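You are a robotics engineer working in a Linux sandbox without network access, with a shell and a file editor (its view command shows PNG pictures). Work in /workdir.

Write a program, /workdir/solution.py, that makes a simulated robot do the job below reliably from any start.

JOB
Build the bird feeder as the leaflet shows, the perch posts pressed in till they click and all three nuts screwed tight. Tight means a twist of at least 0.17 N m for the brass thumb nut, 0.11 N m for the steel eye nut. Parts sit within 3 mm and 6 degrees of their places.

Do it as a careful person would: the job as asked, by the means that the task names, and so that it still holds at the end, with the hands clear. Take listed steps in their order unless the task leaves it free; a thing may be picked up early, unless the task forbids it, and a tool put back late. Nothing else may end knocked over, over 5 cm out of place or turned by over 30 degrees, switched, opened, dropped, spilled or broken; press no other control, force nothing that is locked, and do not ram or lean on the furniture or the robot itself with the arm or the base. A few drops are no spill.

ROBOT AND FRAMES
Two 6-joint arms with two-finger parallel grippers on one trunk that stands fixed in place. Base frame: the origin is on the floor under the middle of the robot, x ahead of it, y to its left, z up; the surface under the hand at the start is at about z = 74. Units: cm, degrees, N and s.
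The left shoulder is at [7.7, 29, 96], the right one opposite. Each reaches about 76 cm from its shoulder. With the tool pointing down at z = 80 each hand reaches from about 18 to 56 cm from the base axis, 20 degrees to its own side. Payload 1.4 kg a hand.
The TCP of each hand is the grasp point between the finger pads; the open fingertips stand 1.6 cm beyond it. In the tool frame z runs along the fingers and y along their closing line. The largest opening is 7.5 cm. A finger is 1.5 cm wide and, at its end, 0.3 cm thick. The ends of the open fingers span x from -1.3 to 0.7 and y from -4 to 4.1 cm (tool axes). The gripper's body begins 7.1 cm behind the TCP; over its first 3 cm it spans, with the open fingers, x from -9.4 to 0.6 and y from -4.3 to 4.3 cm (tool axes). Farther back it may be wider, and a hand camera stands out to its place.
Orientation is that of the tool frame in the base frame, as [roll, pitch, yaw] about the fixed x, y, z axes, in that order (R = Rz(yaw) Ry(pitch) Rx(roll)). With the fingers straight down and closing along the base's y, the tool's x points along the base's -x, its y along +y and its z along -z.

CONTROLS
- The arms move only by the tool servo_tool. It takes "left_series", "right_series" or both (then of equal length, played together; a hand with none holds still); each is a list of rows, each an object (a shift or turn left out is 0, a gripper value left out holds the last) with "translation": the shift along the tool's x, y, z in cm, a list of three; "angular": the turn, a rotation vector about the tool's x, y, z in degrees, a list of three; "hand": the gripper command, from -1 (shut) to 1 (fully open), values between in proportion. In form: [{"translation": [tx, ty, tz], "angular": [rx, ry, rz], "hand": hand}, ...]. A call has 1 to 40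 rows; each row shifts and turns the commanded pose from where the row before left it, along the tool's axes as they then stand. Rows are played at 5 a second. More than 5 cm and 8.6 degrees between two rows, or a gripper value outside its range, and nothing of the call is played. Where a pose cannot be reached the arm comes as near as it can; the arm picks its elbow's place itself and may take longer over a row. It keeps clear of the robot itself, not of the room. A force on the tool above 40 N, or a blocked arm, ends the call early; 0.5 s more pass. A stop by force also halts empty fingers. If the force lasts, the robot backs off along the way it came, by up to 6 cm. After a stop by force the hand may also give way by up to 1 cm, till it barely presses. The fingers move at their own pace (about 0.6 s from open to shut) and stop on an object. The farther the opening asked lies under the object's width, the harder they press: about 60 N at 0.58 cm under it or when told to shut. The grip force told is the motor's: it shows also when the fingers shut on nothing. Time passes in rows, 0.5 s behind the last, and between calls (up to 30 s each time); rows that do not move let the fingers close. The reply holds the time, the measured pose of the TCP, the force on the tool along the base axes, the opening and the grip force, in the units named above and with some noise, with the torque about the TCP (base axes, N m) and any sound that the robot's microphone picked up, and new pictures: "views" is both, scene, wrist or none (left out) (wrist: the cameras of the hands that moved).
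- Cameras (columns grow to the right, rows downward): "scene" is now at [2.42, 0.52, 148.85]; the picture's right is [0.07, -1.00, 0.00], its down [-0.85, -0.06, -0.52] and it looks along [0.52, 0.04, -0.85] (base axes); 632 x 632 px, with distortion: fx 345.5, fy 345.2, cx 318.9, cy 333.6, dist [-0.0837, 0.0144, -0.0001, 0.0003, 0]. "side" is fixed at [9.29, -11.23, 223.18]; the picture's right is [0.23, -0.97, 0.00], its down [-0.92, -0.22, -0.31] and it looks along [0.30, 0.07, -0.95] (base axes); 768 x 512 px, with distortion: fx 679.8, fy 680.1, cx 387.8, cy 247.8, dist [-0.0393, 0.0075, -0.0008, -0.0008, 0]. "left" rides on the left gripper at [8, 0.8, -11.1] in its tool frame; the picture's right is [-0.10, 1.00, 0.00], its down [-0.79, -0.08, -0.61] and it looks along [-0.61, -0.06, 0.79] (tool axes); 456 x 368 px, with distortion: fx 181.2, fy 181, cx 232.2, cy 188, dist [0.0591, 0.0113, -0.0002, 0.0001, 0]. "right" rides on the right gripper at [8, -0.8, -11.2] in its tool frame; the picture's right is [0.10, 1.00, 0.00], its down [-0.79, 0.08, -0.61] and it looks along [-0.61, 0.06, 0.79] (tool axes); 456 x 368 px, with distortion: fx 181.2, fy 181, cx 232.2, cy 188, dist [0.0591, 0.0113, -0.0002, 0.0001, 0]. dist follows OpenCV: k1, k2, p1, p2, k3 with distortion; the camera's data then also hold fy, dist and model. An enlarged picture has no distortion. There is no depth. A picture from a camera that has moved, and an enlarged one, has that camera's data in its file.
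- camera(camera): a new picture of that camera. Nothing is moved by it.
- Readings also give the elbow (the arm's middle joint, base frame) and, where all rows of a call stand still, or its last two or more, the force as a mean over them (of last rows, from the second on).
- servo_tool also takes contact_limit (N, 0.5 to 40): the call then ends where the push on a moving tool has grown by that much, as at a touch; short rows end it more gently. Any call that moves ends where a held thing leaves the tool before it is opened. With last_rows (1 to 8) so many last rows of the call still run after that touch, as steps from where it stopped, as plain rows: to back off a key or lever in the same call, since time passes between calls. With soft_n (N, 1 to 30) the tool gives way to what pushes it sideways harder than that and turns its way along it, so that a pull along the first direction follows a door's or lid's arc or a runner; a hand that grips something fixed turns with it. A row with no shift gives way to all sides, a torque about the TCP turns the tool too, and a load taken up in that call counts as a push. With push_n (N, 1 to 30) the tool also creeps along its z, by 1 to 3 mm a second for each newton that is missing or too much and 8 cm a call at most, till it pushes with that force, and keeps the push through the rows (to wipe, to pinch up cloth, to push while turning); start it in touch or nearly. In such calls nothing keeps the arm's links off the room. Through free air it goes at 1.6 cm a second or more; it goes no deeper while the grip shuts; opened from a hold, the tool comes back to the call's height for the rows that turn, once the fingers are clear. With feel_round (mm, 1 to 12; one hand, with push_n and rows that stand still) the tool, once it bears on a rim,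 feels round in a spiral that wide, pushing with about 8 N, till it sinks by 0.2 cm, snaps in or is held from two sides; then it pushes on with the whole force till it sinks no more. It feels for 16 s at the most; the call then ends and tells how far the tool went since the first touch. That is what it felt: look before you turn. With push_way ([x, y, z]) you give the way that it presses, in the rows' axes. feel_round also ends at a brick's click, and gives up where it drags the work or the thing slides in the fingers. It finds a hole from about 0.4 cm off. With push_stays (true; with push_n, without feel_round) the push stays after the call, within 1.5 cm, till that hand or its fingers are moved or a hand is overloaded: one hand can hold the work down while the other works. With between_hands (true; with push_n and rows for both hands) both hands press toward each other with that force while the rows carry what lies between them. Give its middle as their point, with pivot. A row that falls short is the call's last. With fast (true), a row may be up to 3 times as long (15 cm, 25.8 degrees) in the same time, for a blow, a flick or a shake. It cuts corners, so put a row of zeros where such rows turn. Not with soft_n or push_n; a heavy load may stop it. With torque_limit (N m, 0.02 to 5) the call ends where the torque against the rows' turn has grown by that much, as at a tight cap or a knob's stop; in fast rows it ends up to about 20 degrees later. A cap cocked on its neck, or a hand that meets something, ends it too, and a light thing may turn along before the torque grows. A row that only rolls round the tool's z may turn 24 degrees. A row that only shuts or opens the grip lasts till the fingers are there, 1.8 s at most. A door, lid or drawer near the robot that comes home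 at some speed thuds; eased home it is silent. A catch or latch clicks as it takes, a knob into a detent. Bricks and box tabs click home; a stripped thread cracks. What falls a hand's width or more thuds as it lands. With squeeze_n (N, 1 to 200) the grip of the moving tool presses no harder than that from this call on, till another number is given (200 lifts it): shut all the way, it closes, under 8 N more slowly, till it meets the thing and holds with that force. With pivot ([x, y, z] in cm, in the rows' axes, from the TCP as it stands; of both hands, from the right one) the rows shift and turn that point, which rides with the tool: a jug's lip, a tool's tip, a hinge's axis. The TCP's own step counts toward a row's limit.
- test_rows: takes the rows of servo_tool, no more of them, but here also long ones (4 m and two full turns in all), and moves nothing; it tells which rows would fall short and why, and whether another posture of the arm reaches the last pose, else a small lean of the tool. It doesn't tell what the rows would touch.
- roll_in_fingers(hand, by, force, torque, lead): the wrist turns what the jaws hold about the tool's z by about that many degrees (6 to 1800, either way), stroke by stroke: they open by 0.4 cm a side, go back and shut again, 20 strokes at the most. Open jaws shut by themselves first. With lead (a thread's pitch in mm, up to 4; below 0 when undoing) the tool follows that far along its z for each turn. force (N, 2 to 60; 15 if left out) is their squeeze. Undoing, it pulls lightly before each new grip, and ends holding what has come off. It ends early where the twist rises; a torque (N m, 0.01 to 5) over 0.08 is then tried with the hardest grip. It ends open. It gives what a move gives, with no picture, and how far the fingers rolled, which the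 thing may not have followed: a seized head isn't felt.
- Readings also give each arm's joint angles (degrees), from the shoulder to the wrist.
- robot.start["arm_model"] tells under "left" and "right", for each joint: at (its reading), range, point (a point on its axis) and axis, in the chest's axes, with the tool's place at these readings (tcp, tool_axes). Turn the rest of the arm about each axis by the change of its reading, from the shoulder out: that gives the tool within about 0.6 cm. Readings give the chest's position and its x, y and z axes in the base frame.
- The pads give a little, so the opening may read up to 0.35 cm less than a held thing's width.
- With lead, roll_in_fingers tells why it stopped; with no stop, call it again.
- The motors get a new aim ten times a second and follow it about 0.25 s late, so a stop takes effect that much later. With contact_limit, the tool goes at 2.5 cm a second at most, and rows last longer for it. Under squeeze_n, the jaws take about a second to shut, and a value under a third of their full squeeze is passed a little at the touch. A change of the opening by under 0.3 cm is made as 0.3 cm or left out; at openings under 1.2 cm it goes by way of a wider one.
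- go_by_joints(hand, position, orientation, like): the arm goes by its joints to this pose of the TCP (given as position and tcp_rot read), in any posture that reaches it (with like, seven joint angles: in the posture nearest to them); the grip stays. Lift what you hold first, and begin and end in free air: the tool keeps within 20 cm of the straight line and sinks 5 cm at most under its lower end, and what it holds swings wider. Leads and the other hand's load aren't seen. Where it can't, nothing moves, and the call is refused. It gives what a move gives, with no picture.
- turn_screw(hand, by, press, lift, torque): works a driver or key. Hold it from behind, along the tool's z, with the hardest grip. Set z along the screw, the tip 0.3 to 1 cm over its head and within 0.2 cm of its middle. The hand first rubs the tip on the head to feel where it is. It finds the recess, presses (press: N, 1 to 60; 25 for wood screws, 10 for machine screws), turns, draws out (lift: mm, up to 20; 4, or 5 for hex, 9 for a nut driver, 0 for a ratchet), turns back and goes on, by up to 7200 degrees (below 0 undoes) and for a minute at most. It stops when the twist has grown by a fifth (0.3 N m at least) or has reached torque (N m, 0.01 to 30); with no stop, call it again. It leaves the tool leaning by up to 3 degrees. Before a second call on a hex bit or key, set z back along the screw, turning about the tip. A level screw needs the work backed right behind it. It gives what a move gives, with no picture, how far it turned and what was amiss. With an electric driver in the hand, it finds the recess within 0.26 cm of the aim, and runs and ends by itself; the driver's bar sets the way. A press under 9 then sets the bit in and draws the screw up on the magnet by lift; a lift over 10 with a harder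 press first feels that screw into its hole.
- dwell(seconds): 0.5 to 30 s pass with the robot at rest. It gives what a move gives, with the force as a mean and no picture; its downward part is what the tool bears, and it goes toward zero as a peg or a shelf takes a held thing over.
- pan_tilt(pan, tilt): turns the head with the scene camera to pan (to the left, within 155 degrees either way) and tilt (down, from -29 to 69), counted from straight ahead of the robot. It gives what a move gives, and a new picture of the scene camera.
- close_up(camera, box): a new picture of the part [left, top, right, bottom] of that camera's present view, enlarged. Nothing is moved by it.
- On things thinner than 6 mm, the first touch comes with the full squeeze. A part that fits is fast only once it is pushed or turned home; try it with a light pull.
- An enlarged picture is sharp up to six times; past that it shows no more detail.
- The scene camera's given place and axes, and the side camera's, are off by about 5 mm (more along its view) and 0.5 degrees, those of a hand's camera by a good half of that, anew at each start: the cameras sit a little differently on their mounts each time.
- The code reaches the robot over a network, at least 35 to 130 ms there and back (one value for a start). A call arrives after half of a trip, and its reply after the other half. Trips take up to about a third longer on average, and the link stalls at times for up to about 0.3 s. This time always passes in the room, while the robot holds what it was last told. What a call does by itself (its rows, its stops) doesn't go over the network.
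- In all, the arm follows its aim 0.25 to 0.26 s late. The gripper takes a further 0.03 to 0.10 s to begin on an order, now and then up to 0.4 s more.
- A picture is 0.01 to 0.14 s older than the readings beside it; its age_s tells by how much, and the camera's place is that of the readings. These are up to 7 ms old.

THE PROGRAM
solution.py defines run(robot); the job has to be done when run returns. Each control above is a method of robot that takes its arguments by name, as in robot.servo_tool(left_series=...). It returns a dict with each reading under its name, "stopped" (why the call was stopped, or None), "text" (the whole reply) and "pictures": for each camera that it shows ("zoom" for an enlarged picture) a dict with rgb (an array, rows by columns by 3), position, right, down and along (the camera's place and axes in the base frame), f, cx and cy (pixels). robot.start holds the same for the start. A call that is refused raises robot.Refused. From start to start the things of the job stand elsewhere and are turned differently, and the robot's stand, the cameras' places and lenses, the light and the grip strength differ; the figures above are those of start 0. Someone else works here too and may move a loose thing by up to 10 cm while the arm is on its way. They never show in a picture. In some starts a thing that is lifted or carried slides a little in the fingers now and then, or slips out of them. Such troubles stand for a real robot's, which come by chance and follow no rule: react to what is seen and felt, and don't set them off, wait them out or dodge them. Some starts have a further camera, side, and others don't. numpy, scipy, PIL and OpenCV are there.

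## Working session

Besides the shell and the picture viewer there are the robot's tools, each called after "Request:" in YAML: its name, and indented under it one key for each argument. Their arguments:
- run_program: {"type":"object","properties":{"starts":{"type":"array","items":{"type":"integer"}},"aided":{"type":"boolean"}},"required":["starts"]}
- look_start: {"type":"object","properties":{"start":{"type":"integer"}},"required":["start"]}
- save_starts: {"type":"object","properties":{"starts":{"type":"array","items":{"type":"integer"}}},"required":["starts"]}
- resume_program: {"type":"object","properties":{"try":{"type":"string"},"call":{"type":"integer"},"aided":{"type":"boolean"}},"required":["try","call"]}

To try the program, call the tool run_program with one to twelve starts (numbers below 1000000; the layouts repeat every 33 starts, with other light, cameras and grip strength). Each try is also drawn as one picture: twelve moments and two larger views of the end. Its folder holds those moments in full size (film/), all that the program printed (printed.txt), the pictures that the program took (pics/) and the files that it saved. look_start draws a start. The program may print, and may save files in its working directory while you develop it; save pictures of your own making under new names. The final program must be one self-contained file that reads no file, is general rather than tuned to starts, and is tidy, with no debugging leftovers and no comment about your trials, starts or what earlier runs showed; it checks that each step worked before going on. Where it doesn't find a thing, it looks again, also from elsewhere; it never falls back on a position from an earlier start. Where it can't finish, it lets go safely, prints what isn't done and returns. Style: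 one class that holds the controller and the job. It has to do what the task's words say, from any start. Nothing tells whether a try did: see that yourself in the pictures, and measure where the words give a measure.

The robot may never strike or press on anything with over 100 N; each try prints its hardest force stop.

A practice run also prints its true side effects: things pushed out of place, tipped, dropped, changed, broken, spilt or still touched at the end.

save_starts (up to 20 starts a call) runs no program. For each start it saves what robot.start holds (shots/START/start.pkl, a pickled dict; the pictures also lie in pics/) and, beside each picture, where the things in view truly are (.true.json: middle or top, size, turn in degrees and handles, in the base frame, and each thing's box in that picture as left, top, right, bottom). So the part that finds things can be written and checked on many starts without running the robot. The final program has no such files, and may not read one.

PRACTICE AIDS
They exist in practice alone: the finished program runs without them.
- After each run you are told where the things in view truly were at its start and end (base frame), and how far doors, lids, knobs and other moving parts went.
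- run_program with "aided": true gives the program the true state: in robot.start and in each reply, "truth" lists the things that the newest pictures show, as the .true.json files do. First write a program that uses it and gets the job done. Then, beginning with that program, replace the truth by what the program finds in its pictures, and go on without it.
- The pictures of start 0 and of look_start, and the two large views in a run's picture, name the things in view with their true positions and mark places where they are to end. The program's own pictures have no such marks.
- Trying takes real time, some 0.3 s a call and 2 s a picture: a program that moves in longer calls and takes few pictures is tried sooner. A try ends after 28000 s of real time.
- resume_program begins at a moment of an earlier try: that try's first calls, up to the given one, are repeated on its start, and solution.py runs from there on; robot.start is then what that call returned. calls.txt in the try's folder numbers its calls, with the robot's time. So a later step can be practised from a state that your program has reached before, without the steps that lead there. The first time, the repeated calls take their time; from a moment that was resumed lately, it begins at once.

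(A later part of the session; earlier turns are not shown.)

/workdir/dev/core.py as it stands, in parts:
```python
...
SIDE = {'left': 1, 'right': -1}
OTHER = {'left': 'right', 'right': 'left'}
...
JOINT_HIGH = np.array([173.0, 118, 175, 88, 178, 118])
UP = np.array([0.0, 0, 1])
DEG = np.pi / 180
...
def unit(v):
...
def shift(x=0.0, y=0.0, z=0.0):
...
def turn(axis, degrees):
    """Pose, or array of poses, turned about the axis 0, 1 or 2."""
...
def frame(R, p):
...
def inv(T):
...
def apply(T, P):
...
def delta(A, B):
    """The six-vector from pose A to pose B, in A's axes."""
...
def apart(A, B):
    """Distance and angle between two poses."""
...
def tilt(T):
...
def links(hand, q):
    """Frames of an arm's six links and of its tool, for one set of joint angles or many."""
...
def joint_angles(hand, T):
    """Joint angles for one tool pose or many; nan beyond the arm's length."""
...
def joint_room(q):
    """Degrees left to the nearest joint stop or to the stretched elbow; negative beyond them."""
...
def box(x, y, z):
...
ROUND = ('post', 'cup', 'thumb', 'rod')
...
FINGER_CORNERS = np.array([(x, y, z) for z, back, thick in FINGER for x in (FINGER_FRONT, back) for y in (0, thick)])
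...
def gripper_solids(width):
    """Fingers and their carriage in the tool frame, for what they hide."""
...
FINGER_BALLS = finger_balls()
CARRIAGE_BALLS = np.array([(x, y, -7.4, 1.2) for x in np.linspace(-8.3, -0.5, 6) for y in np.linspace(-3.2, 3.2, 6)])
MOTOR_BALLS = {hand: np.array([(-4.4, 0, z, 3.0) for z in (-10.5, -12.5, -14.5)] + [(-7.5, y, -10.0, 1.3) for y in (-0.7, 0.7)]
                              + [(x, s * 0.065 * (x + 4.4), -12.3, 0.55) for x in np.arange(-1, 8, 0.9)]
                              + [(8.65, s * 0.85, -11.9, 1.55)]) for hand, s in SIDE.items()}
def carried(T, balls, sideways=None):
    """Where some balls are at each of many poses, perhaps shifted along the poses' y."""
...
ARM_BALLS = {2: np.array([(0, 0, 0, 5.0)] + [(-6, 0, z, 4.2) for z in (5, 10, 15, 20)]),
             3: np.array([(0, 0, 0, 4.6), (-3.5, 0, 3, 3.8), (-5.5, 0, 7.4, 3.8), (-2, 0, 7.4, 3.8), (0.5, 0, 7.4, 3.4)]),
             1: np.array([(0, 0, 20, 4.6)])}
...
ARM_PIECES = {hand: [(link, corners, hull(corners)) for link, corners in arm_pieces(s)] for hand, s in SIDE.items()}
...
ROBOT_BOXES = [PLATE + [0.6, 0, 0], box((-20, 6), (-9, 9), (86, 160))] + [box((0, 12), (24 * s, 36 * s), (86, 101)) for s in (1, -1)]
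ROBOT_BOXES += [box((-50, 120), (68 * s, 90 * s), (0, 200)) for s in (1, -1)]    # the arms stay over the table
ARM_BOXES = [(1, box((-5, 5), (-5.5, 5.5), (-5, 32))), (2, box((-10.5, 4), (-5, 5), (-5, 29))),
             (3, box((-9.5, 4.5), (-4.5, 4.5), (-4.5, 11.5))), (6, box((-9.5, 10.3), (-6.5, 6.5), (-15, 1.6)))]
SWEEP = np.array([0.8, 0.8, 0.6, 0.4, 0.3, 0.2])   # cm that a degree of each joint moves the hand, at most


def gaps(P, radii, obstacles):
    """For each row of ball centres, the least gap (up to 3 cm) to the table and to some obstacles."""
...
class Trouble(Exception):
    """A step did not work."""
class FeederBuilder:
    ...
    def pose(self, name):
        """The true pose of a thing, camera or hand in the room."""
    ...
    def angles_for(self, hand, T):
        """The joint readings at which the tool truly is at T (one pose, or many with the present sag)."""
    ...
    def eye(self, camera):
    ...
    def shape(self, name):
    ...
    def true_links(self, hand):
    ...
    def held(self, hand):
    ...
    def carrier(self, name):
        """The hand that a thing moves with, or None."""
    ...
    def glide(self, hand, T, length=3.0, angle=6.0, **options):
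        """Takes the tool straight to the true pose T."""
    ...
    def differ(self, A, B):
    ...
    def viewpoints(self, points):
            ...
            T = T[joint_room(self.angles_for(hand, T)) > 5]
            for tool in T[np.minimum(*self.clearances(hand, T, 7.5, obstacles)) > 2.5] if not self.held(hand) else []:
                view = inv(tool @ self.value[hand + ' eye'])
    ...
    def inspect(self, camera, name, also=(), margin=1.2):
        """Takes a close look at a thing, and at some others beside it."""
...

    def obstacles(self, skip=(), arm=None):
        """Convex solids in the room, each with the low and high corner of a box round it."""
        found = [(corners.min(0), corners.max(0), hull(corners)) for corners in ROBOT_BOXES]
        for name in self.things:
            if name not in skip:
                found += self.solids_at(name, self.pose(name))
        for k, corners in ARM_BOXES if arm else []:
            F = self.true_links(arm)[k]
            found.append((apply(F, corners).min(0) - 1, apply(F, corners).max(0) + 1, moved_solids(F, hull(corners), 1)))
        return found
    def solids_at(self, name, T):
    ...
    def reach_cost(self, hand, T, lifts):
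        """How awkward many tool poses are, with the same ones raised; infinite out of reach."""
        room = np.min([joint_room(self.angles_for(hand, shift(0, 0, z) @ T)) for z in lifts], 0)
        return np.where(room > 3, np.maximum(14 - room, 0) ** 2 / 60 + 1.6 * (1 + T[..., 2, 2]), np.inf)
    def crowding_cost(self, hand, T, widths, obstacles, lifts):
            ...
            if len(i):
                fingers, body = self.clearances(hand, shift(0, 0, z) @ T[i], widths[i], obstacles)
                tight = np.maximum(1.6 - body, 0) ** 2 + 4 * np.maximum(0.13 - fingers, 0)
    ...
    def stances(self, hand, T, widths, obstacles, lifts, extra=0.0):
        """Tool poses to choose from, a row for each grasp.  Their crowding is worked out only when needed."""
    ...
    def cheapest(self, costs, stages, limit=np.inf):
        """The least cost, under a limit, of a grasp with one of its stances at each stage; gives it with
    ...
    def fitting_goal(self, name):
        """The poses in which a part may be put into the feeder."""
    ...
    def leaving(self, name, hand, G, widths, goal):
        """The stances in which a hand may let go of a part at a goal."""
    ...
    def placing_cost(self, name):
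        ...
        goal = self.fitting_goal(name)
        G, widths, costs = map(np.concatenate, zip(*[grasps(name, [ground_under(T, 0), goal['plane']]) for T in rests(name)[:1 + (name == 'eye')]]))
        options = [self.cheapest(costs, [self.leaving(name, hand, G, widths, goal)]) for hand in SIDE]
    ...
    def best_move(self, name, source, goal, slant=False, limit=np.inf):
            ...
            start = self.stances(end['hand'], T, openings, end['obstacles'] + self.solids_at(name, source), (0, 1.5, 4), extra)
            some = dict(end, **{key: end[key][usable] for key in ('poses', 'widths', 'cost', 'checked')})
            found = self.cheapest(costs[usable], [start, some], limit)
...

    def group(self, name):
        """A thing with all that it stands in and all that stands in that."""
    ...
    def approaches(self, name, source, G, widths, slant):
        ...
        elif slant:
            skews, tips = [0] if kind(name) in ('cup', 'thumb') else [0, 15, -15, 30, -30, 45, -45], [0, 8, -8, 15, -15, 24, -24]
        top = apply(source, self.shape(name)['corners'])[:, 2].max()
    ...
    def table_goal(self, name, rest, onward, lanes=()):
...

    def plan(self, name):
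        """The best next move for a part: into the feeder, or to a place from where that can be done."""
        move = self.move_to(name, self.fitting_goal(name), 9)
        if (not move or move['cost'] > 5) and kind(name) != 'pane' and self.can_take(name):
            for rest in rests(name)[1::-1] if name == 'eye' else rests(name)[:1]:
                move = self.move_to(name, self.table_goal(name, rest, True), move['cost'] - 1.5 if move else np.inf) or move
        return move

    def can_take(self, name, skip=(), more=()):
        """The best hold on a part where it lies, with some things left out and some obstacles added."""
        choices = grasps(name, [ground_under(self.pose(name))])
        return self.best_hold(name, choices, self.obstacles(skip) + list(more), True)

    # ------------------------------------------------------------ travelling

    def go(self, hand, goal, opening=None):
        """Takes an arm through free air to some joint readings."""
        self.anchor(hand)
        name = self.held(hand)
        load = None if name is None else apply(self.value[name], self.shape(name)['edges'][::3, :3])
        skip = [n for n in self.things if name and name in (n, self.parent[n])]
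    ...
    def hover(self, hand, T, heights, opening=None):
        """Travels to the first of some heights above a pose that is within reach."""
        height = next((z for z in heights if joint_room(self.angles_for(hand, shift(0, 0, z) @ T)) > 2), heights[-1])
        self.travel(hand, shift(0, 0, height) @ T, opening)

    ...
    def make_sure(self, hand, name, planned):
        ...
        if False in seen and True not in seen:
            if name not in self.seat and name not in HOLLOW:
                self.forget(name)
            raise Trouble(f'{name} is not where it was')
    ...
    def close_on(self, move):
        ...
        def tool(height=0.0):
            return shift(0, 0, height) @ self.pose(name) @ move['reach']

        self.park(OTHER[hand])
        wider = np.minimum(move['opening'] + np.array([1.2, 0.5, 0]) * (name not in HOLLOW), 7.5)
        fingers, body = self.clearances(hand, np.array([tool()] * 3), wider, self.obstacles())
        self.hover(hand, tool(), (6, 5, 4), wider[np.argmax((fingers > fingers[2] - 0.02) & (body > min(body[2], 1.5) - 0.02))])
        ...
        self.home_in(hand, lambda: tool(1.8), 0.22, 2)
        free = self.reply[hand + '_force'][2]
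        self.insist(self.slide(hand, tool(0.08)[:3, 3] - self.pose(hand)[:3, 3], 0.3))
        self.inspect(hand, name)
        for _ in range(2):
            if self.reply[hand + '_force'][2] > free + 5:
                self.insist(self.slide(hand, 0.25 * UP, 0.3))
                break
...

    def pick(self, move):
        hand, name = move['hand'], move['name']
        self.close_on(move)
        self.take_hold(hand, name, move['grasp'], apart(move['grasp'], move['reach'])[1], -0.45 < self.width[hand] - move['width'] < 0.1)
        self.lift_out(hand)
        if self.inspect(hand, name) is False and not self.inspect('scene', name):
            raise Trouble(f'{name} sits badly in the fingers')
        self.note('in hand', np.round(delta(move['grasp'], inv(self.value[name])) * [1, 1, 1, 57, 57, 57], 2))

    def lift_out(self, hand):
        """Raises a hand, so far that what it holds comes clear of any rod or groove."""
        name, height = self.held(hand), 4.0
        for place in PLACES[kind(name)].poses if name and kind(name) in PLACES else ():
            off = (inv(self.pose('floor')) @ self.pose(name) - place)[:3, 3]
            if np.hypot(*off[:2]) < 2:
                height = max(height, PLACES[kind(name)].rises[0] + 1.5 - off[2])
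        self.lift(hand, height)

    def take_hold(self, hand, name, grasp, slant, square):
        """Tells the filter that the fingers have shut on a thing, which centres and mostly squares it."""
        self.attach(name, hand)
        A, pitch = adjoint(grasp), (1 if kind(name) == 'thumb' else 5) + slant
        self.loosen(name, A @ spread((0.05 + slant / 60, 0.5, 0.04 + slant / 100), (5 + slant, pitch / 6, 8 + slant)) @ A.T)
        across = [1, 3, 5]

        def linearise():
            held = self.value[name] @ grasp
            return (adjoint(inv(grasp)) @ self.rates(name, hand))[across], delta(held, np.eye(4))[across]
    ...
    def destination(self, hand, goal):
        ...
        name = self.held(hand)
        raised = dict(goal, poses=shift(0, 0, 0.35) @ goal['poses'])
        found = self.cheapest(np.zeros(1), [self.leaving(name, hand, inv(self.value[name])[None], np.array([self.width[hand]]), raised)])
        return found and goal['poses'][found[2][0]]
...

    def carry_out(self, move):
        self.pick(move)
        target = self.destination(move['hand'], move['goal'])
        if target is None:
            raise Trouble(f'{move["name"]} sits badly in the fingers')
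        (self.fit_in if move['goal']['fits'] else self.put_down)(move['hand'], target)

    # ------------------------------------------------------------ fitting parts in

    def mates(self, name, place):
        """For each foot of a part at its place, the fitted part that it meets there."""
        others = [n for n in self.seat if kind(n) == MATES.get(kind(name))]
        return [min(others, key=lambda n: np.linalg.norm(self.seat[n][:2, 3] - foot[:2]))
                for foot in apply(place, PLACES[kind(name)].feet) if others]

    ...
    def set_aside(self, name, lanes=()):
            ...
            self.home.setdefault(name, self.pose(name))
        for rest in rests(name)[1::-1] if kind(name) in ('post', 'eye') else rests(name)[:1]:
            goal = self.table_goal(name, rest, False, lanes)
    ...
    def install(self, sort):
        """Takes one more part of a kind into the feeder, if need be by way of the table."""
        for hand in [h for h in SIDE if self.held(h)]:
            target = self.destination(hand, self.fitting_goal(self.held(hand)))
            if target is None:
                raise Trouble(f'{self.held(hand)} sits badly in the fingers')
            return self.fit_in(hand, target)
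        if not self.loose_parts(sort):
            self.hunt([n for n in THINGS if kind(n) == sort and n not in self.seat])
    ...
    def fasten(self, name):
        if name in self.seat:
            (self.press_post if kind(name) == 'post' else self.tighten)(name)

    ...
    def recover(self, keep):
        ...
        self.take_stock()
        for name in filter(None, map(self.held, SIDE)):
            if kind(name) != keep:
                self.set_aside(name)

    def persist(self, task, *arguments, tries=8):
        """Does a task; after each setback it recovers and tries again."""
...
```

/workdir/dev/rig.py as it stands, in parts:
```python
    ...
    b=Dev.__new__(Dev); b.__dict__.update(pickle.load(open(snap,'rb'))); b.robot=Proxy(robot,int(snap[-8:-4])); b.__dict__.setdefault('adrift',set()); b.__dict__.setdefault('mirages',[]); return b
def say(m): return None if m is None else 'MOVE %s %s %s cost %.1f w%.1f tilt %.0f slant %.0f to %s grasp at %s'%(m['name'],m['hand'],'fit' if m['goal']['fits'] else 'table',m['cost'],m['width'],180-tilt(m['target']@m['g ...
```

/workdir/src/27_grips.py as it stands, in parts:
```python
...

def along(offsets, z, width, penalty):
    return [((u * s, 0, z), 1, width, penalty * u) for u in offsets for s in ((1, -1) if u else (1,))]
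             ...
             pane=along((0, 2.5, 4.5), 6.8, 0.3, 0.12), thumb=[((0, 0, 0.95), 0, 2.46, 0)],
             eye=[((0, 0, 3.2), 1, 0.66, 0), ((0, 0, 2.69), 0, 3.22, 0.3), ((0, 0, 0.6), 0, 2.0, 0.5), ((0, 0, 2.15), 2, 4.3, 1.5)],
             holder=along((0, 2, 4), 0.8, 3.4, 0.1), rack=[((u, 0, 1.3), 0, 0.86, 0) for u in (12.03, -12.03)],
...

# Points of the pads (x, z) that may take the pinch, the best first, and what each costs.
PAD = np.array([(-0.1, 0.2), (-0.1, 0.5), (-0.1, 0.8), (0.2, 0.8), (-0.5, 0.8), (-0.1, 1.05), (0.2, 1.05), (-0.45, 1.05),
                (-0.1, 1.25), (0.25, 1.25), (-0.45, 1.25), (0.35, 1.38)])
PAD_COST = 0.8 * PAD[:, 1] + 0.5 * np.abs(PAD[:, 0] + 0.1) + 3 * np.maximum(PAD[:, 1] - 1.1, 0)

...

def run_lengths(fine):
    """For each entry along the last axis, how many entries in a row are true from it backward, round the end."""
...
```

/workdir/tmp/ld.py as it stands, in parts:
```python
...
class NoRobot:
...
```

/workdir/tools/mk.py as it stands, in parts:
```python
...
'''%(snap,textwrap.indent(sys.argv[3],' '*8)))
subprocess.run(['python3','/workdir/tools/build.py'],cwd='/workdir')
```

View /workdir/tmp/b.jpg

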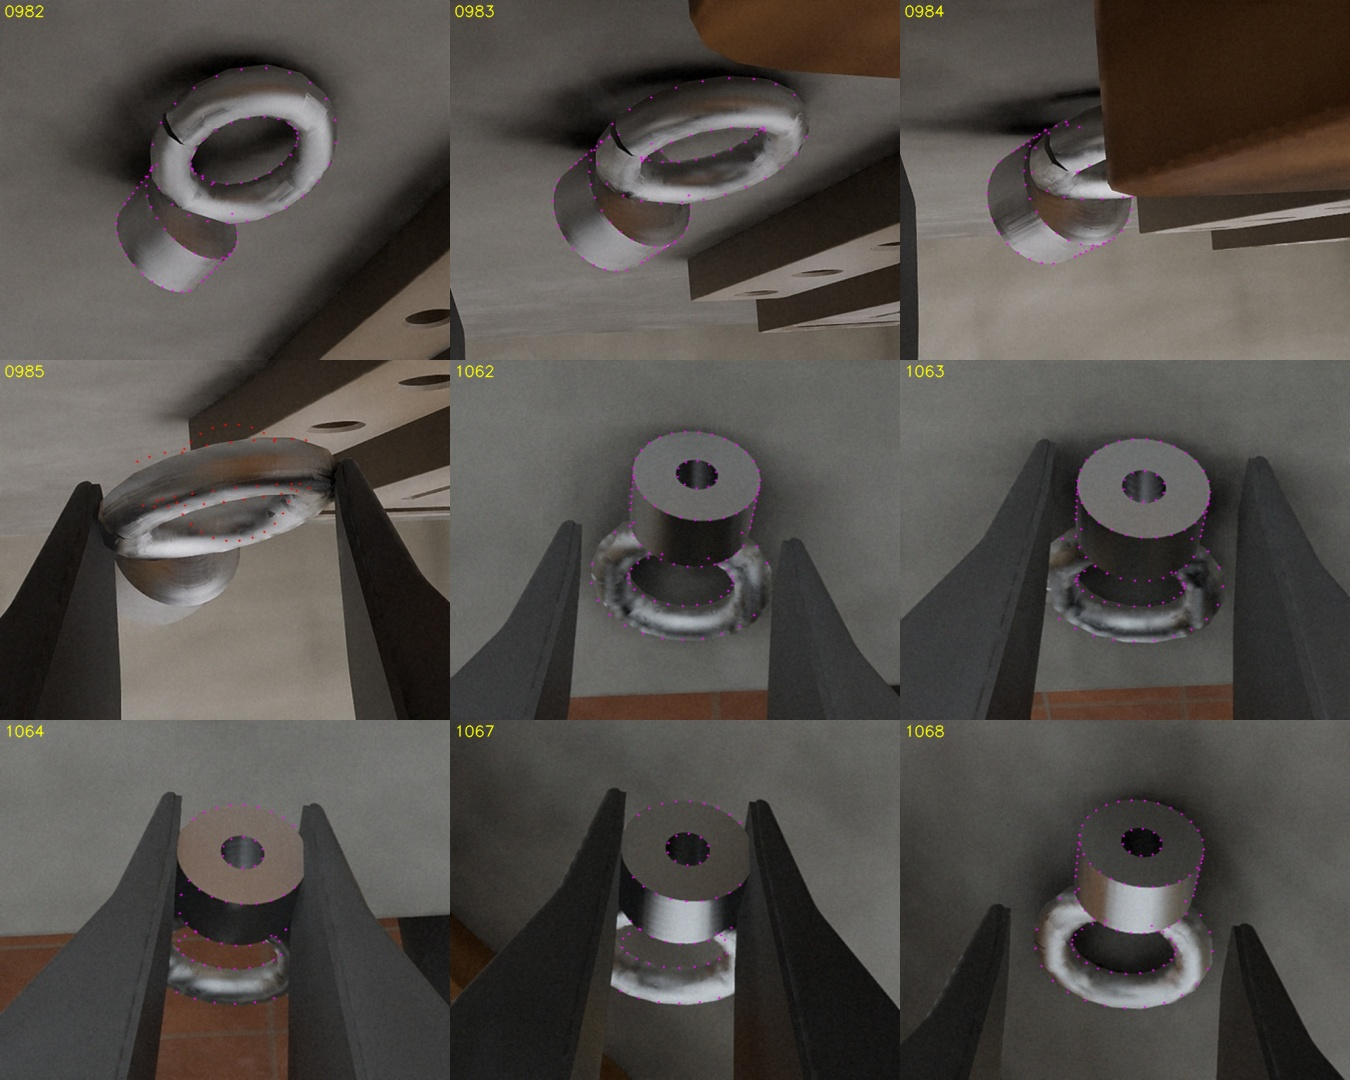

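View /workdir/tmp/a.jpg

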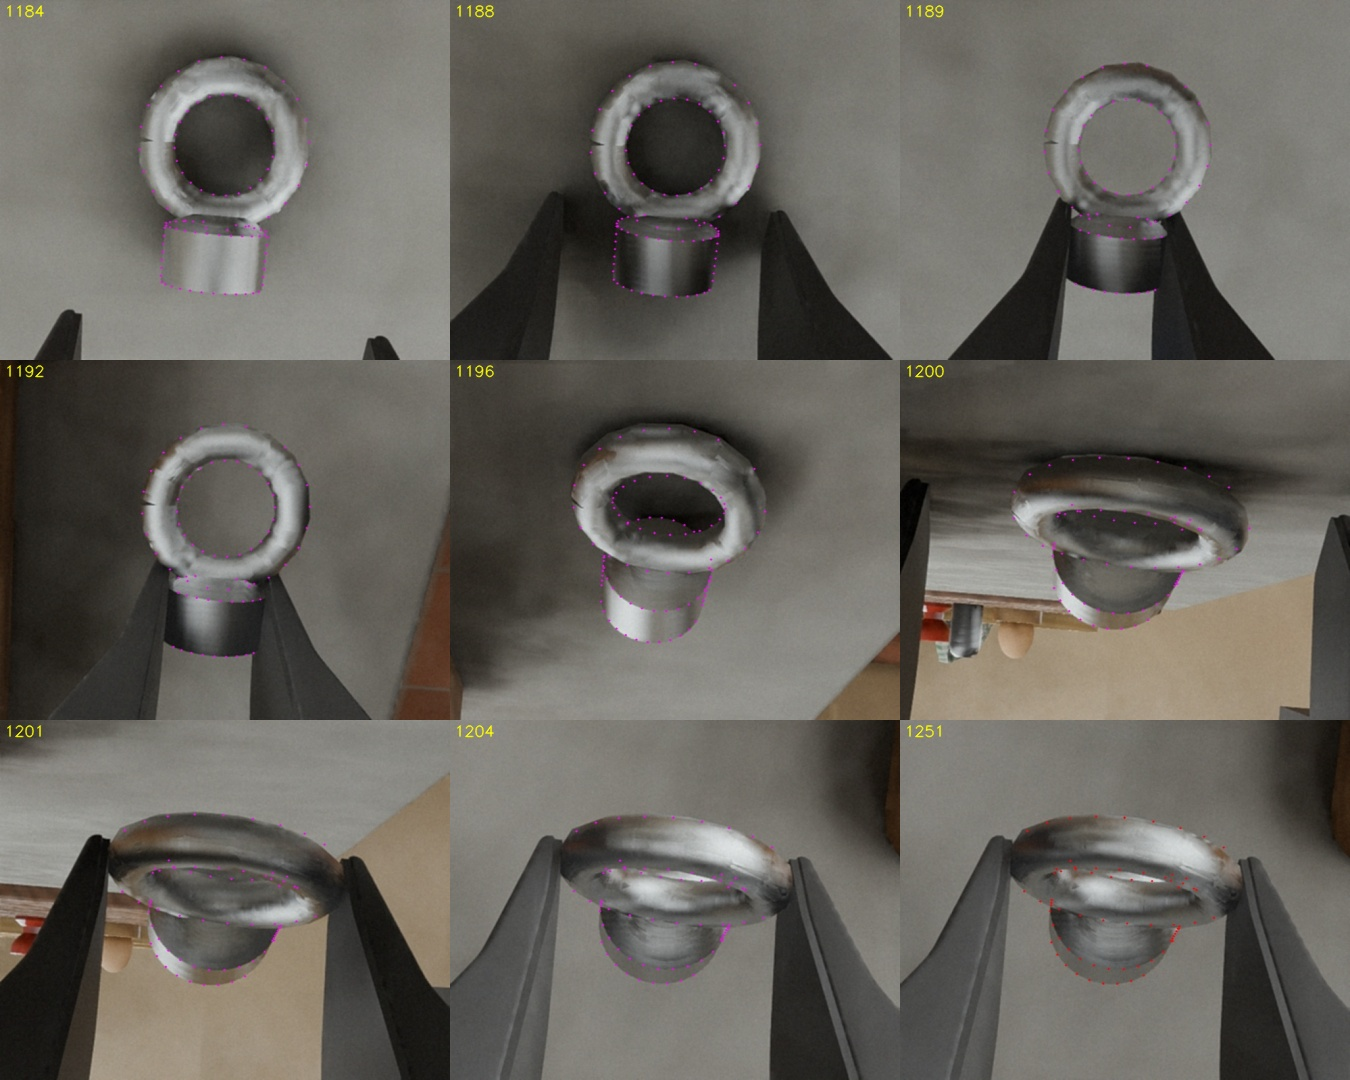

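```bash
cd /workdir; cat > tmp/e1.py <<'EOF'
import sys; sys.path.insert(0,'/workdir/tools')
from ed import *
# --- gripper geometry
sub('15_gripper','''ARM_BOXES = [(1, box((-5, 5), (-5.5, 5.5), (-5, 32))), (2, box((-10.5, 4), (-5, 5), (-5, 29))),
             (3, box((-9.5, 4.5), (-4.5, 4.5), (-4.5, 11.5))), (6, box((-9.5, 10.3), (-6.5, 6.5), (-15, 1.6)))]
''','''ARM_BOXES = {1: box((-6, 6), (-6.5, 6.5), (-6, 33)), 2: box((-11.5, 5), (-6, 6), (-6, 30)), 3: box((-10, 5), (-5, 5), (-5, 12))}
HAND_BOX = box((-9.5, 10.3), (-6.5, 6.5), (-17, 1.6))
''')
sub('15_gripper','''def gaps(P, radii, obstacles):''','''def gripper_obstacles(hand, T, width):
    """A gripper at some pose as obstacles: convex solids, each with the low and high corner of a box round it."""
    solids = list(gripper_solids(width)) + [solid for link, _, solid in ARM_PIECES[hand] if link == 6]
    return [(apply(T, HAND_BOX).min(0), apply(T, HAND_BOX).max(0), moved_solids(T, solid)) for solid in solids]


def arm_obstacles(hand, F, width):
    """A whole arm, with its links at F, as obstacles."""
    placed = [apply(F[link], corners) for link, corners in ARM_BOXES.items()]
    return [(corners.min(0), corners.max(0), hull(corners)) for corners in placed] + gripper_obstacles(hand, F[6], width)


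def gripper_gaps(hand, T, width, obstacles):
    """The least gaps, up to 3 cm, at many tool poses: of the fingers, and of the rest of the gripper."""
    half = np.reshape(width, (-1, 1)) / 2
    fingers = carried(T, FINGER_BALLS, half * np.sign(FINGER_BALLS[:, 1]))
    carriage = carried(T, CARRIAGE_BALLS, np.maximum(half - 1.6, 0) * CARRIAGE_BALLS[:, 1] / 3.2)
    body = np.concatenate([carriage, carried(T, MOTOR_BALLS[hand])], 1)
    return gaps(fingers, FINGER_BALLS[:, 3], obstacles), gaps(body, np.r_[CARRIAGE_BALLS[:, 3], MOTOR_BALLS[hand][:, 3]], obstacles)


def raised(T, height):
    """Tool poses lifted straight up or, if the fingers' plane leans much, as steeply as that plane allows."""
    y, T = T[..., :3, 1], T.copy()
    T[..., :3, 3] += height * unit(UP - y * y[..., 2:] * (np.abs(y[..., 2:]) > 0.45) - 0.001 * T[..., :3, 2])
    return T


def gaps(P, radii, obstacles):''')
func('40_plan','obstacles','''
    def obstacles(self, skip=(), arm=None):
        """The robot's trunk, the things and perhaps an arm."""
        found = [(corners.min(0), corners.max(0), hull(corners)) for corners in ROBOT_BOXES]
        for name in self.things:
            if name not in skip:
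                found += self.solids_at(name, self.pose(name))
        return found + (arm_obstacles(arm, self.true_links(arm), self.width[arm]) if arm else [])
''')
func('40_plan','clearances','''
    def links_at(self, hand, T):
        base = self.value[hand + ' base']
        return [base @ F for F in links(hand, np.nan_to_num(joint_angles(hand, inv(base) @ T)))]

    def clearances(self, hand, T, width, obstacles, load=None):
        """The least gaps, up to 3 cm, at many tool poses: of the fingers with their load (points in the
        tool frame), and of the rest of the arm."""
        F, (fingers, body) = self.links_at(hand, T), gripper_gaps(hand, T, width, obstacles)
        if load is not None:
            fingers = np.minimum(fingers, gaps(carried(T, load), np.zeros(len(load)), obstacles))
        arm = np.concatenate([carried(F[link], balls) for link, balls in ARM_BALLS.items()], 1)
        balls = np.vstack([CARRIAGE_BALLS, MOTOR_BALLS[hand]])
        own = (carried(T, balls) - F[1][:, None, :3, 3]) @ F[1][:, :3, :3]
        own[..., 2] -= np.clip(own[..., 2], 0, 26.4)
        to_upper_arm = (np.linalg.norm(own, axis=2) - balls[:, 3]).min(1) - 5.4
        return fingers, np.min([body, gaps(arm, np.vstack(list(ARM_BALLS.values()))[:, 3], obstacles), to_upper_arm], 0)
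''')
sub('45_choose',"self.angles_for(hand, shift(0, 0, z) @ T)) for z in lifts]","self.angles_for(hand, raised(T, z))) for z in lifts]")
sub('45_choose',"self.clearances(hand, shift(0, 0, z) @ T[i], widths[i], obstacles)","self.clearances(hand, raised(T[i], z), widths[i], obstacles)")
sub('45_choose','''    def group(self, name):''','''    def best_relay(self, name, giver, grasp, width):
        """The best way to pass a part, which one hand has at some grasp, to the other hand, so that it can be put
        into the feeder; or None."""
        hand, goal, obstacles = OTHER[giver], self.fitting_goal(name), self.obstacles([name])
        G, widths, costs = map(np.concatenate, zip(*[grasps(name, [goal['plane']], pads) for pads in (PAD, PAD[2:], PAD[5:])]))
        aloft = shift(0, 0, 200)
        for opening, back in itertools.product((width, width + 0.8), (0, 3)):
            fingers, body = gripper_gaps(hand, aloft @ G @ shift(0, 0, -back), widths + 1.1, gripper_obstacles(giver, aloft @ grasp, opening))
            costs = np.where(body > 1.5, costs + np.where(fingers > 0.12, np.maximum(0.5 - fingers, 0), np.inf), np.inf)
        end = self.leaving(name, hand, G, widths, goal)
        usable = [g for g in np.argsort(costs + end['cost'].min(1))[:30] if costs[g] + end['cost'][g].min() < np.inf]
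        if not usable:
            return None
        T, extra = self.meetings(giver, name, grasp, width, obstacles)
        start = self.stances(hand, (T @ inv(grasp))[None] @ G[usable, None], widths[usable, None] + 1.1, obstacles, (0, 4), extra)
        for _ in range(40):
            found = self.cheapest(costs[usable], [start, some_rows(end, usable)])
            if not found:
                break
            cost, g, (m, _) = found
            other = arm_obstacles(giver, self.links_at(giver, T[m]), width) + self.solids_at(name, T[m] @ inv(grasp))
            fingers, body = self.clearances(hand, np.array([raised(start['poses'][g, m], z) for z in (0, 1.5, 4)]), widths[usable[g]] + 1.1, other)
            if fingers.min() > 0.1 and body.min() > 1.4:
                return dict(name=name, hand=hand, cost=cost, grasp=G[usable[g]], width=widths[usable[g]], goal=goal,
                            reach=G[usable[g]], opening=min(widths[usable[g]] + 1.1, 7.5), meeting=T[m])
            start['cost'][:, m] = np.inf
        return None

    def meetings(self, hand, name, grasp, width, obstacles):
        """Tool poses in which a hand may hold out a part, with their costs; low ones are better."""
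        T = np.tile(np.eye(4), (12000, 1, 1))
        T[:, :3, :3] = Rotation.from_quat(self.rng.normal(size=(len(T), 4))).as_matrix()
        T[:, :3, 3] = self.rng.uniform((24, -22, 79), (48, 22, 104), (len(T), 3))
        T = T[joint_room(self.angles_for(hand, T @ shift(0, 0, -4))) > 3]
        room = joint_room(self.angles_for(hand, T))
        T, room = T[room > 8][:700], room[room > 8][:700]
        gap = np.minimum(*self.clearances(hand, T, width, obstacles, apply(inv(grasp), self.shape(name)['corners'])))
        return T, np.where(gap > 2.5, 0.06 * (T[:, 2, 3] - 79) + np.maximum(20 - room, 0) ** 2 / 150, np.inf)

    def relayed_move(self, name):
        """The best way to take up a part that has to be turned over, which takes both hands; or None."""
        G, widths, costs = grasps(name, [ground_under(self.pose(name))])
        for slant in (False,) * 6 + (True,) * 3:
            hold = self.best_hold(name, (G, widths, costs), self.obstacles(), slant)
            onward = hold and self.best_relay(name, hold['hand'], hold['grasp'], hold['width'])
            if onward:
                return dict(hold, cost=hold['cost'] + 0.3 * onward['cost'], goal=onward['goal'], relayed=True)
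            if hold:
                costs = np.where([apart(g, hold['grasp']) < (1, 0) and apart(g, hold['grasp'])[1] < 18 for g in G], np.inf, costs)
        return None

    def group(self, name):''')
sub('45_choose',"some = dict(end, **{key: end[key][usable] for key in ('poses', 'widths', 'cost', 'checked')})","some = some_rows(end, usable)")
func('45_choose','plan','''
    def plan(self, name):
        """The best next move for a part: into the feeder, or to a place from where that can be done."""
        move = self.move_to(name, self.fitting_goal(name), 9)
        if (move and move['cost'] < 5) or kind(name) == 'pane' or not self.can_take(name):
            return move
        relayed = tilt(self.pose(name)) > 20 and self.relayed_move(name)
        if relayed and relayed['cost'] < (move['cost'] if move else 9):
            return relayed
        for rest in self.ways_to_rest(name):
            move = self.move_to(name, self.table_goal(name, rest, True), move['cost'] - 1.5 if move else np.inf) or move
            if move:
                break
        return move

    def ways_to_rest(self, name):
        """The poses in which a part may be put on the table: as it was laid out, else those nearest to its present attitude."""
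        first, *others = rests(name)
        return [first] + sorted(others, key=lambda T: -T[2, 2] * self.pose(name)[2, 2] - np.abs(T[2, :2] * self.pose(name)[2, :2]).sum())[:2]
''')
sub('45_choose',"[0] if kind(name) in ('cup', 'thumb') else [0, 15, -15, 30, -30, 45, -45], [0, 8, -8, 15, -15, 24, -24]",
 "[0, 15, -15, 30, -30, 45, -45][:dict(cup=1, thumb=1, eye=1).get(kind(name))], [0, 8, -8, 15, -15, 24, -24]")
sub('45_choose',"[grasps(name, [ground_under(T, 0), goal['plane']]) for T in rests(name)[:1 + (name == 'eye')]]))","[grasps(name, [goal['plane']])]))")
sub('45_choose',"G, widths, costs = map(np.concatenate, zip(*[grasps(name, [goal['plane']])]))","G, widths, costs = grasps(name, [goal['plane']] + [ground_under(rests(name)[0], 0)] * (name != 'eye'))")
# --- grips
sub('27_grips',"eye=[((0, 0, 3.2), 1, 0.66, 0), ((0, 0, 2.69), 0, 3.22, 0.3), ((0, 0, 0.6), 0, 2.0, 0.5), ((0, 0, 2.15), 2, 4.3, 1.5)],",
 "eye=[((0, 0, 3.2), Y, 0.66, 0), ((0, 0, 0.55), X, 2.0, 0), ((0, 0, 2.15), UP, 4.3, 2)]\n             + [((0, 0, 2.69), turn(1, a)[:3, 0], 3.22, 1.5) for a in (0, 20, -20, 40, -40)],")
s=open('/workdir/src/27_grips.py').read()
import re
a=s.index('def along'); b=s.index('HOLLOW')
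blk=s[a:b]
blk=re.sub(r'\), 0, (?=[\d])','), X, ',blk); blk=re.sub(r'\), 1, (?=[\dw])','), Y, ',blk); blk=re.sub(r'\), 2, (?=[\d])','), UP, ',blk)
s=s[:a]+blk+s[b:]
open('/workdir/src/27_grips.py','w').write(s)
sub('00_head',"UP = np.array([0.0, 0, 1])","X, Y, UP = np.eye(3)")
func('27_grips','grasps','''
def grasps(name, planes, pads=PAD):
    """Tool poses in a part's frame, each as deep as some planes (normal, height) under the fingers allow;
    with their widths and costs."""
    found = []
    for point, y, width, cost in GRIPS[kind(name)]:
        z = unit(np.cross(y, Y if abs(y[1]) < 0.5 else X))
        sides = alike(name) if kind(name) in ROUND and not y[2] else turn(2, [0, 180])[:2 - bool(y[2])]
        G = shift(*point) @ sides @ frame(np.c_[np.cross(y, z), y, z], np.zeros(3))
        G = (np.concatenate([G, G @ turn(2, 180)]) if y[2] else G)[:, None] @ turn(1, np.arange(0, 360, 5))
        G = G.reshape(-1, 1, 4, 4) @ np.array([shift(-x, 0, -z) for x, z, _ in pads])
        fine = np.ones(G.shape[:2], bool)
        for normal, height in planes:
            lean = np.abs(G[..., :3, 1] @ normal)
            lowest = (carried(G.reshape(-1, 4, 4), FINGER_CORNERS * [1, 0, 1]) @ normal).min(1).reshape(fine.shape)
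            lowest -= np.where(lean > 0.45, lean * (width / 2 + 0.85), 0)
            fine &= (lowest > height + 0.13) & (G[..., :3, 2] @ normal < -0.4) & ((lean < 0.2) | ((lean > 0.45) & (name == 'wedge')))
        costs = np.where(fine, cost + pads[:, 2], np.inf)
        found += [(g[c.argmin()], width, c.min()) for g, c in zip(G, costs) if c.min() < np.inf]
    return [np.array(column) for column in zip(*found)] or [np.zeros((0, 4, 4)), np.zeros(0), np.zeros(0)]
''')
sub('27_grips','''# Points of the pads (x, z) that may take the pinch, the best first, and what each costs.''','''# Points of the pads (x, z) that may take the pinch, the best first, each with its cost.''')
sub('27_grips',"PAD_COST = 0.8 * PAD[:, 1] + 0.5 * np.abs(PAD[:, 0] + 0.1) + 3 * np.maximum(PAD[:, 1] - 1.1, 0)","PAD = np.c_[PAD, 0.8 * PAD[:, 1] + 0.5 * np.abs(PAD[:, 0] + 0.1) + 3 * np.maximum(PAD[:, 1] - 1.1, 0)]")
sub('27_grips','''def run_lengths(fine):''','''def some_rows(stances, chosen):
    return dict(stances, **{key: stances[key][chosen] for key in ('poses', 'widths', 'cost', 'checked')})


def run_lengths(fine):''')
# --- moves
sub('50_move','''        height = next((z for z in heights if joint_room(self.angles_for(hand, shift(0, 0, z) @ T)) > 2), heights[-1])
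        self.travel(hand, shift(0, 0, height) @ T, opening)''','''        height = next((z for z in heights if joint_room(self.angles_for(hand, raised(T, z))) > 2), heights[-1])
        self.travel(hand, raised(T, height), opening)''')
sub('50_move',"            if name not in self.seat and name not in HOLLOW:\n","            if name not in self.seat and name not in HOLLOW and not self.carrier(name):\n")
sub('50_move','''            return shift(0, 0, height) @ self.pose(name) @ move['reach']

        self.park(OTHER[hand])
        wider = np.minimum(move['opening'] + np.array([1.2, 0.5, 0]) * (name not in HOLLOW), 7.5)
        fingers, body = self.clearances(hand, np.array([tool()] * 3), wider, self.obstacles())''','''            return raised(self.pose(name) @ move['reach'], height)

        if not self.carrier(name):
            self.park(OTHER[hand])
        wider = np.minimum(move['opening'] + np.array([1.2, 0.5, 0]) * (name not in HOLLOW), 7.5)
        fingers, body = self.clearances(hand, np.array([tool()] * 3), wider, self.obstacles((), OTHER[hand]))''')
sub('50_move','''        free = self.reply[hand + '_force'][2]
''','''        back = (tool(1) - tool())[:3, 3]
        free = back @ self.reply[hand + '_force']
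''')
sub('50_move','''            if self.reply[hand + '_force'][2] > free + 5:
                self.insist(self.slide(hand, 0.25 * UP, 0.3))''','''            if back @ self.reply[hand + '_force'] > free + 5:
                self.insist(self.slide(hand, 0.25 * back, 0.3))''')
func('50_move','pick','''
    def pick(self, move):
        """Takes a part from where it lies, or out of the other hand."""
        hand, name, giver = move['hand'], move['name'], self.carrier(move['name'])
        self.close_on(move)
        self.take_hold(hand, name, move['grasp'], apart(move['grasp'], move['reach'])[1], -0.45 < self.width[hand] - move['width'] < 0.1)
        if giver:
            self.grip(giver, max(self.width[giver] + 0.8, 1.25))
            self.insist(self.glide(giver, self.pose(giver) @ shift(0, 0, -4), 1.0))
            self.park(giver)
        else:
            self.lift_out(hand)
        if self.inspect(hand, name) is False and not self.inspect('scene', name):
            raise Trouble(f'{name} sits badly in the fingers')
        self.note('in hand', np.round(delta(move['grasp'], inv(self.value[name])) * [1, 1, 1, 57, 57, 57], 2))

    def hand_over(self, giver):
        """Passes a part to the other hand, which takes it as the feeder needs it."""
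        name = self.held(giver)
        move = self.best_relay(name, giver, inv(self.value[name]), self.width[giver])
        if not move:
            raise Trouble(f'{name} sits badly in the fingers')
        self.note('relay', round(move['cost'], 1), move['width'], move['meeting'][:3, 2:].T, move['grasp'][:3, 2:].T)
        self.travel(giver, move['meeting'])
        self.inspect(giver, name)
        self.pick(move)
''')
func('50_move','carry_out','''
    def carry_out(self, move):
        self.pick(move)
        if move.get('relayed'):
            self.hand_over(move['hand'])
        self.deliver(move['name'], move['goal'])

    def deliver(self, name, goal):
        hand = self.carrier(name)
        target = self.destination(hand, goal)
        if target is None:
            raise Trouble(f'{name} sits badly in the fingers')
        (self.fit_in if goal['fits'] else self.put_down)(hand, target)
''')
sub('50_move','''        raised = dict(goal, poses=shift(0, 0, 0.35) @ goal['poses'])
        found = self.cheapest(np.zeros(1), [self.leaving(name, hand, inv(self.value[name])[None], np.array([self.width[hand]]), raised)])''','''        higher = dict(goal, poses=shift(0, 0, 0.35) @ goal['poses'])
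        found = self.cheapest(np.zeros(1), [self.leaving(name, hand, inv(self.value[name])[None], np.array([self.width[hand]]), higher)])''')
sub('70_job','''        for hand in [h for h in SIDE if self.held(h)]:
            target = self.destination(hand, self.fitting_goal(self.held(hand)))
            if target is None:
                raise Trouble(f'{self.held(hand)} sits badly in the fingers')
            return self.fit_in(hand, target)
''','''        for name in filter(None, map(self.held, SIDE)):
            if self.destination(self.carrier(name), self.fitting_goal(name)) is None:
                self.hand_over(self.carrier(name))
            return self.deliver(name, self.fitting_goal(name))
''')
sub('60_room',"for rest in rests(name)[1::-1] if kind(name) in ('post', 'eye') else rests(name)[:1]:","for rest in rests(name)[1::-1] if kind(name) in ('post', 'eye') else self.ways_to_rest(name):")
EOF
cp -r src tmp/src_ctx6; python3 tmp/e1.py && python3 tools/build.py && sed -n 1,25p src/27_grips.py; cat tmp/plan1.py | head -40; sed -i "s/def say(m): return None if m is None else /def say(m): return None if m is None else 'MOVE %s %s RELAY cost %.1f w%.1f slant %.0f grasp %s'%(m['name'],m['hand'],m['cost'],m['width'],apart(m['grasp'],m['reach'])[1],m['grasp'][:3,2:].T.ravel()) if m.get('relayed') else /" dev/rig.py
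```

```text
# ---------------------------------------------------------------- grips and places

def along(offsets, z, width, penalty):
    return [((u * s, 0, z), Y, width, penalty * u) for u in offsets for s in ((1, -1) if u else (1,))]


# Where each kind may be pinched: point, closing axis, width, and how much worse that is than the best.
GRIPS = dict(pan=along((0, 2, 3.5, 4.7), 1.45, 3.96, 0.1) + [((u, 0, 1.3), X, 0.15, 1.6) for u in (5.63, -5.63)]
             + [((0, v, 1.3), Y, 0.15, 2.0) for v in (1.91, -1.91)],
             wedge=along((0, 2, 3.5, 4.7), 1.35, 3.94, 0.12),
             post=[((0, 0, z), X, 1.59, 0) for z in (1.75, 2.1)] + [((0, 0, 2.03), UP, 4.05, 0.6)],
             rail=along((0, 2.5, 5), 0.6, 1.8, 0.15), cup=[((0, 0, 2.35), X, 4.82, 0)],
             roof=along((0, 2, 4.5), 5.15, 2.4, 0.5), bar=along((0, 2.5, 4.5), 0.5, 1.98, 0.15),
             end=[((0, 0, 11.3), X, 1.79, 0)] + [((0, y, 10), X, 1.79, 0.2) for y in (2.6, -2.6)],
             pane=along((0, 2.5, 4.5), 6.8, 0.3, 0.12), thumb=[((0, 0, 0.95), X, 2.46, 0)],
             eye=[((0, 0, 3.2), Y, 0.66, 0), ((0, 0, 0.55), X, 2.0, 0), ((0, 0, 2.15), UP, 4.3, 2)]
             + [((0, 0, 2.69), turn(1, a)[:3, 0], 3.22, 1.5) for a in (0, 20, -20, 40, -40)],
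             holder=along((0, 2, 4), 0.8, 3.4, 0.1), rack=[((u, 0, 1.3), X, 0.86, 0) for u in (12.03, -12.03)],
             floor=[((0, v, 1.35), Y, 2.48, 0) for v in (8.26, -8.26)] + [((u, 0, 1.35), X, 1.05, 0) for u in (14.48, -14.48)])
HOLLOW = dict(floor=0.97, rack=0.6)    # how high the bottoms of their recesses are
# For turning a nut: the fingers' opening, the height of their pinch, and the twist (N m) to end with.
WRENCH = dict(thumb=(3.3, 1.1, 0.26), eye=(4.3, 2.8, 0.19))
PITCH = 0.1
import sys; sys.argv=[sys.argv[0],'q']+sys.argv[1:]; exec(open('/workdir/tmp/det2.py').read().split('ims=[]')[0])
import os
ORDER=['wedge','pan','pan']+['post']*4+['rail']*2+['cup']*2+['end']*2+['pane']*2+['roof','bar','thumb','thumb','eye']
def load(st):
    f=f'/workdir/tmp/state{st}.pkl'
    R=Fake(st); b=FeederBuilder(R)
    if os.path.exists(f): b.__dict__.update(pickle.load(open(f,'rb'))); return b
    b.lens['scene']=R.p; b.enter('scene',camera_pose(R.p),spread((.5,.5,.9),.5))
    for h in SIDE: b.angles[h]=np.array([-95.,-25,115,80,90,0])
    M=b.survey(); b.learn_table(M); b.search(M,THINGS)
    pickle.dump({k:b.__dict__[k] for k in ('value','parent','index','cov','things','angles')},open(f,'wb')); return b
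if __name__=='__main__':
  for st in map(int,sys.argv[2:]):
    b=load(st); b.seat={}; out=[]; b.table=cv2.convexHull(np.vstack([b.footprint(n,b.pose(n)) for n in b.things]))
    for i,k in enumerate(ORDER):
        if i==3 or b.pose('floor')[0,3]>50: b.value['floor'][0,3]=min(41,b.pose('floor')[0,3])
        names=[n for n in b.things if kind(n)==k and n not in b.seat]
        if not names: continue
        t0=time.time(); n=names[0]; s=k
        for step_ in range(3):
            p=b.plan(n)
            if not p: s+=' NONE%s'%np.round(b.pose(n)[:2,3]); break
            sl=apart(p['reach'],p['grasp'])[1]
            s+=' %s%.1f%s'%(p['hand'][0],p['cost'],'/s%.0f'%sl if sl>1 else '')
            if p['goal']['fits']: break
            b.value[n]=p['target']; b.parent[n]=None; s+='>%s'%np.round(p['target'][:2,3])
        T=p['target'] if p and p['goal']['fits'] else b.pose('floor')@b.free_places(n)[0]
        out.append(s+(' (%.0fs)'%(time.time()-t0) if time.time()-t0>3 else ''))
        b.seat[n]=min(b.free_places(n),key=lambda P:apart(b.pose('floor')@P,T)[0]); b.value[n]=b.seat[n]; b.parent[n]='floor'
    print(st,np.round(b.pose('floor')[:2,3]),' | '.join(out),flush=True)
```

```bash
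cd /workdir; python3 - <<'EOF'
import sys; sys.path.insert(0,'/workdir/tools')
from ed import *
sub('60_room',"if kind(name) in ('post', 'eye') else","if kind(name) == 'post' else")
sub('45_choose',"costs = np.where([apart(g, hold['grasp']) < (1, 0) and apart(g, hold['grasp'])[1] < 18 for g in G], np.inf, costs)","costs = np.where([self.differ(g, hold['grasp']) for g in G], costs, np.inf)")
EOF
python3 tools/build.py; cat > tmp/r1.py <<'EOF'
exec(open('tmp/ld.py').read())
for f in sys.argv[1:]:
    b=ld(f); t=time.time(); m=b.plan('eye'); print(f,b.pose('eye')[:3,3],say(m),'%.1fs'%(time.time()-t))
    if m and m.get('relayed'):
        for k in range(3):
            t=time.time(); r=b.best_relay('eye',m['hand'],m['grasp'],m['width']); print('  ',r['cost'],r['width'],r['meeting'][:3,2:].T.ravel(),r['grasp'][:3,2:].T.ravel(),(r['meeting']@inv(m['grasp'])@r['grasp'])[:3,2],'%.1fs'%(time.time()-t))
EOF
python3 tmp/r1.py 029_start8/snap1100.pkl 029_start11/snap1250.pkl; python3 tmp/dry.py v 0 2 3 2>&1 | grep -v "fit cost [0-2]" | tail -70
```

```text
029_start8/snap1100.pkl [ 34.81 -19.73  75.19] MOVE eye right RELAY cost 1.8 w2.0 slant 0 grasp [ 0.   -0.98  0.17  0.    0.77  0.31] 0.7s
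   4.05179416774719 0.66 [-0.23  0.8  -0.56 30.92 -4.21 87.66] [-0.34  0.   -0.94  0.45 -0.    4.15] [ 0.09 -0.68 -0.72] 0.5s
   3.5135115601465507 0.66 [ 0.16  0.89 -0.42 26.23 13.99 81.38] [-0.34  0.   -0.94  0.45 -0.    4.15] [-0.16 -0.54 -0.82] 0.5s
   3.88446442971517 0.66 [-0.13  0.99 -0.04 26.44 18.17 91.71] [-0.34  0.   -0.94  0.45 -0.    4.15] [ 0.01 -0.2  -0.98] 0.5s
029_start11/snap1250.pkl [ 26.43 -41.77  75.18] MOVE eye right RELAY cost 1.7 w2.0 slant 0 grasp [-0.   -0.91  0.42  0.    0.77  0.3 ] 0.6s
   3.626596358341723 0.66 [ -0.3    0.91  -0.3   29.09 -15.19  89.02] [-0.34  0.   -0.94  0.16 -0.    3.35] [-0.02 -0.69 -0.73] 0.5s
   3.4781404493740347 0.66 [ -0.34   0.67  -0.66  27.56 -16.69  86.16] [-0.26  0.   -0.97  0.15 -0.    3.37] [ 0.59 -0.7  -0.4 ] 0.5s
   4.0755235239697685 0.66 [  0.09   0.87  -0.48  32.56 -13.87  96.94] [-0.26  0.   -0.97  0.15 -0.    3.37] [ 0.15 -0.8  -0.58] 0.5s
START 0 [53. 11.]
     1s sim   40 MOVE pan 2 left fit cost 4.4 w0.1 tilt 19 slant 0
     4s sim   78 drag floor [-13.  -1.   0.] ('pan 1', 'left', np.float64(3.6146095823312474))
    13s sim  140 MOVE post 4 left RELAY cost 5.3 w4.0 slant 8 grasp [ 0.77 -0.64 -0.   -0.68  0.83  2.03]
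    25s sim  206 MOVE post 2 right RELAY cost 7.0 w4.0 slant 45 grasp [ 0.57 -0.82 -0.   -0.51  1.17  2.03]
    31s sim  269 None
    35s sim  293 drag rack [-3.  0.  0.] ('pane 2', 'right', np.float64(0.21463827292863616))
    41s sim  307 MOVE post 3 right RELAY cost 7.0 w4.0 slant 45 grasp [ 0.77 -0.64 -0.   -0.68  0.83  2.03]
    49s sim  466 MOVE end 1 left fit cost 4.4 w1.8 tilt 44 slant 0
    52s sim  601 MOVE roof left fit cost 4.7 w2.4 tilt 40 slant 0
    55s sim  684 stroke left 0 117.5
    55s sim  764 MOVE thumb 1 right fit cost 3.8 w2.5 tilt 15 slant 0
    56s sim  795 stroke left -10 102.5
    58s sim  889 stroke left 0 117.5
    58s sim  907 MOVE eye right RELAY cost 1.3 w2.0 slant 0 grasp [-0.   -0.98  0.17  0.    0.81  0.51]
    61s sim  957 stroke left 0 117.5
The bird feeder is built.
    61s sim 1054 calls 541 pics 504
START 2 [42. 15.]
     2s sim   58 drag floor [-2. -5.  0.] ('pan 2', 'left', np.float64(3.34096882962165))
     2s sim   71 MOVE post 2 left fit cost 3.0 w1.6 tilt 50 slant 0
    16s sim  107 MOVE post 1 right RELAY cost 2.0 w4.0 slant 0 grasp [-0.   -1.    0.    0.1   1.05  2.03]
    25s sim  169 MOVE post 3 right RELAY cost 4.4 w4.0 slant 0 grasp [ 0.57 -0.82 -0.   -0.51  1.17  2.03]
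    30s sim  236 None
    33s sim  259 drag rack [-1.5 -3.   0. ] ('pane 2', 'right', np.float64(0.6913081864301057))
    46s sim  270 MOVE post 4 right table cost 5.6 w1.6 tilt 25 slant 0
    52s sim  477 MOVE end 1 left fit cost 3.4 w1.8 tilt 40 slant 0
    57s sim  609 hunt bar 1375 159 633 33 1.3s
    57s sim  638 stroke left 0 117.5
    59s sim  718 MOVE thumb 2 left table cost 4.5 w2.5 tilt 30 slant 0
    60s sim  761 stroke left -10 95.0
    61s sim  847 stroke left 0 117.5
    62s sim  865 MOVE eye right RELAY cost 1.2 w2.0 slant 0 grasp [-0.   -0.98  0.17  0.    0.81  0.51]
    64s sim  916 stroke left 0 117.5
The bird feeder is built.
    64s sim 1012 calls 529 pics 489
START 3 [37. -2.]
     0s sim    0 MOVE wedge right fit cost 3.8 w3.9 tilt 7 slant 8
     1s sim   22 MOVE pan 2 right fit cost 3.8 w0.1 tilt 6 slant 0
     1s sim   41 MOVE pan 1 right fit cost 3.8 w0.1 tilt 6 slant 0
     2s sim   59 MOVE post 2 right fit cost 3.7 w1.6 tilt 45 slant 0
     6s sim   99 MOVE post 1 right RELAY cost 3.6 w4.0 slant 0 grasp [ 0.64 -0.77 -0.   -0.61  1.12  2.03]
    14s sim  164 hunt post 3 1214 198 623 33 1.2s
    15s sim  164 hunt post 4 1214 198 623 33 1.3s
    17s sim  189 hunt rail 2 1226 198 623 33 1.2s
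    24s sim  450 stroke right 0 117.5
    25s sim  531 MOVE thumb 1 right fit cost 3.9 w2.5 tilt 15 slant 0
    25s sim  554 stroke left 0 117.5
    26s sim  645 stroke right 0 117.5
    27s sim  673 MOVE eye right RELAY cost 1.6 w2.0 slant 0 grasp [-0.   -0.98  0.17  0.    0.81  0.51]
    29s sim  724 stroke right -10 97.5
The bird feeder is built.
    30s sim  834 calls 424 pics 403
```

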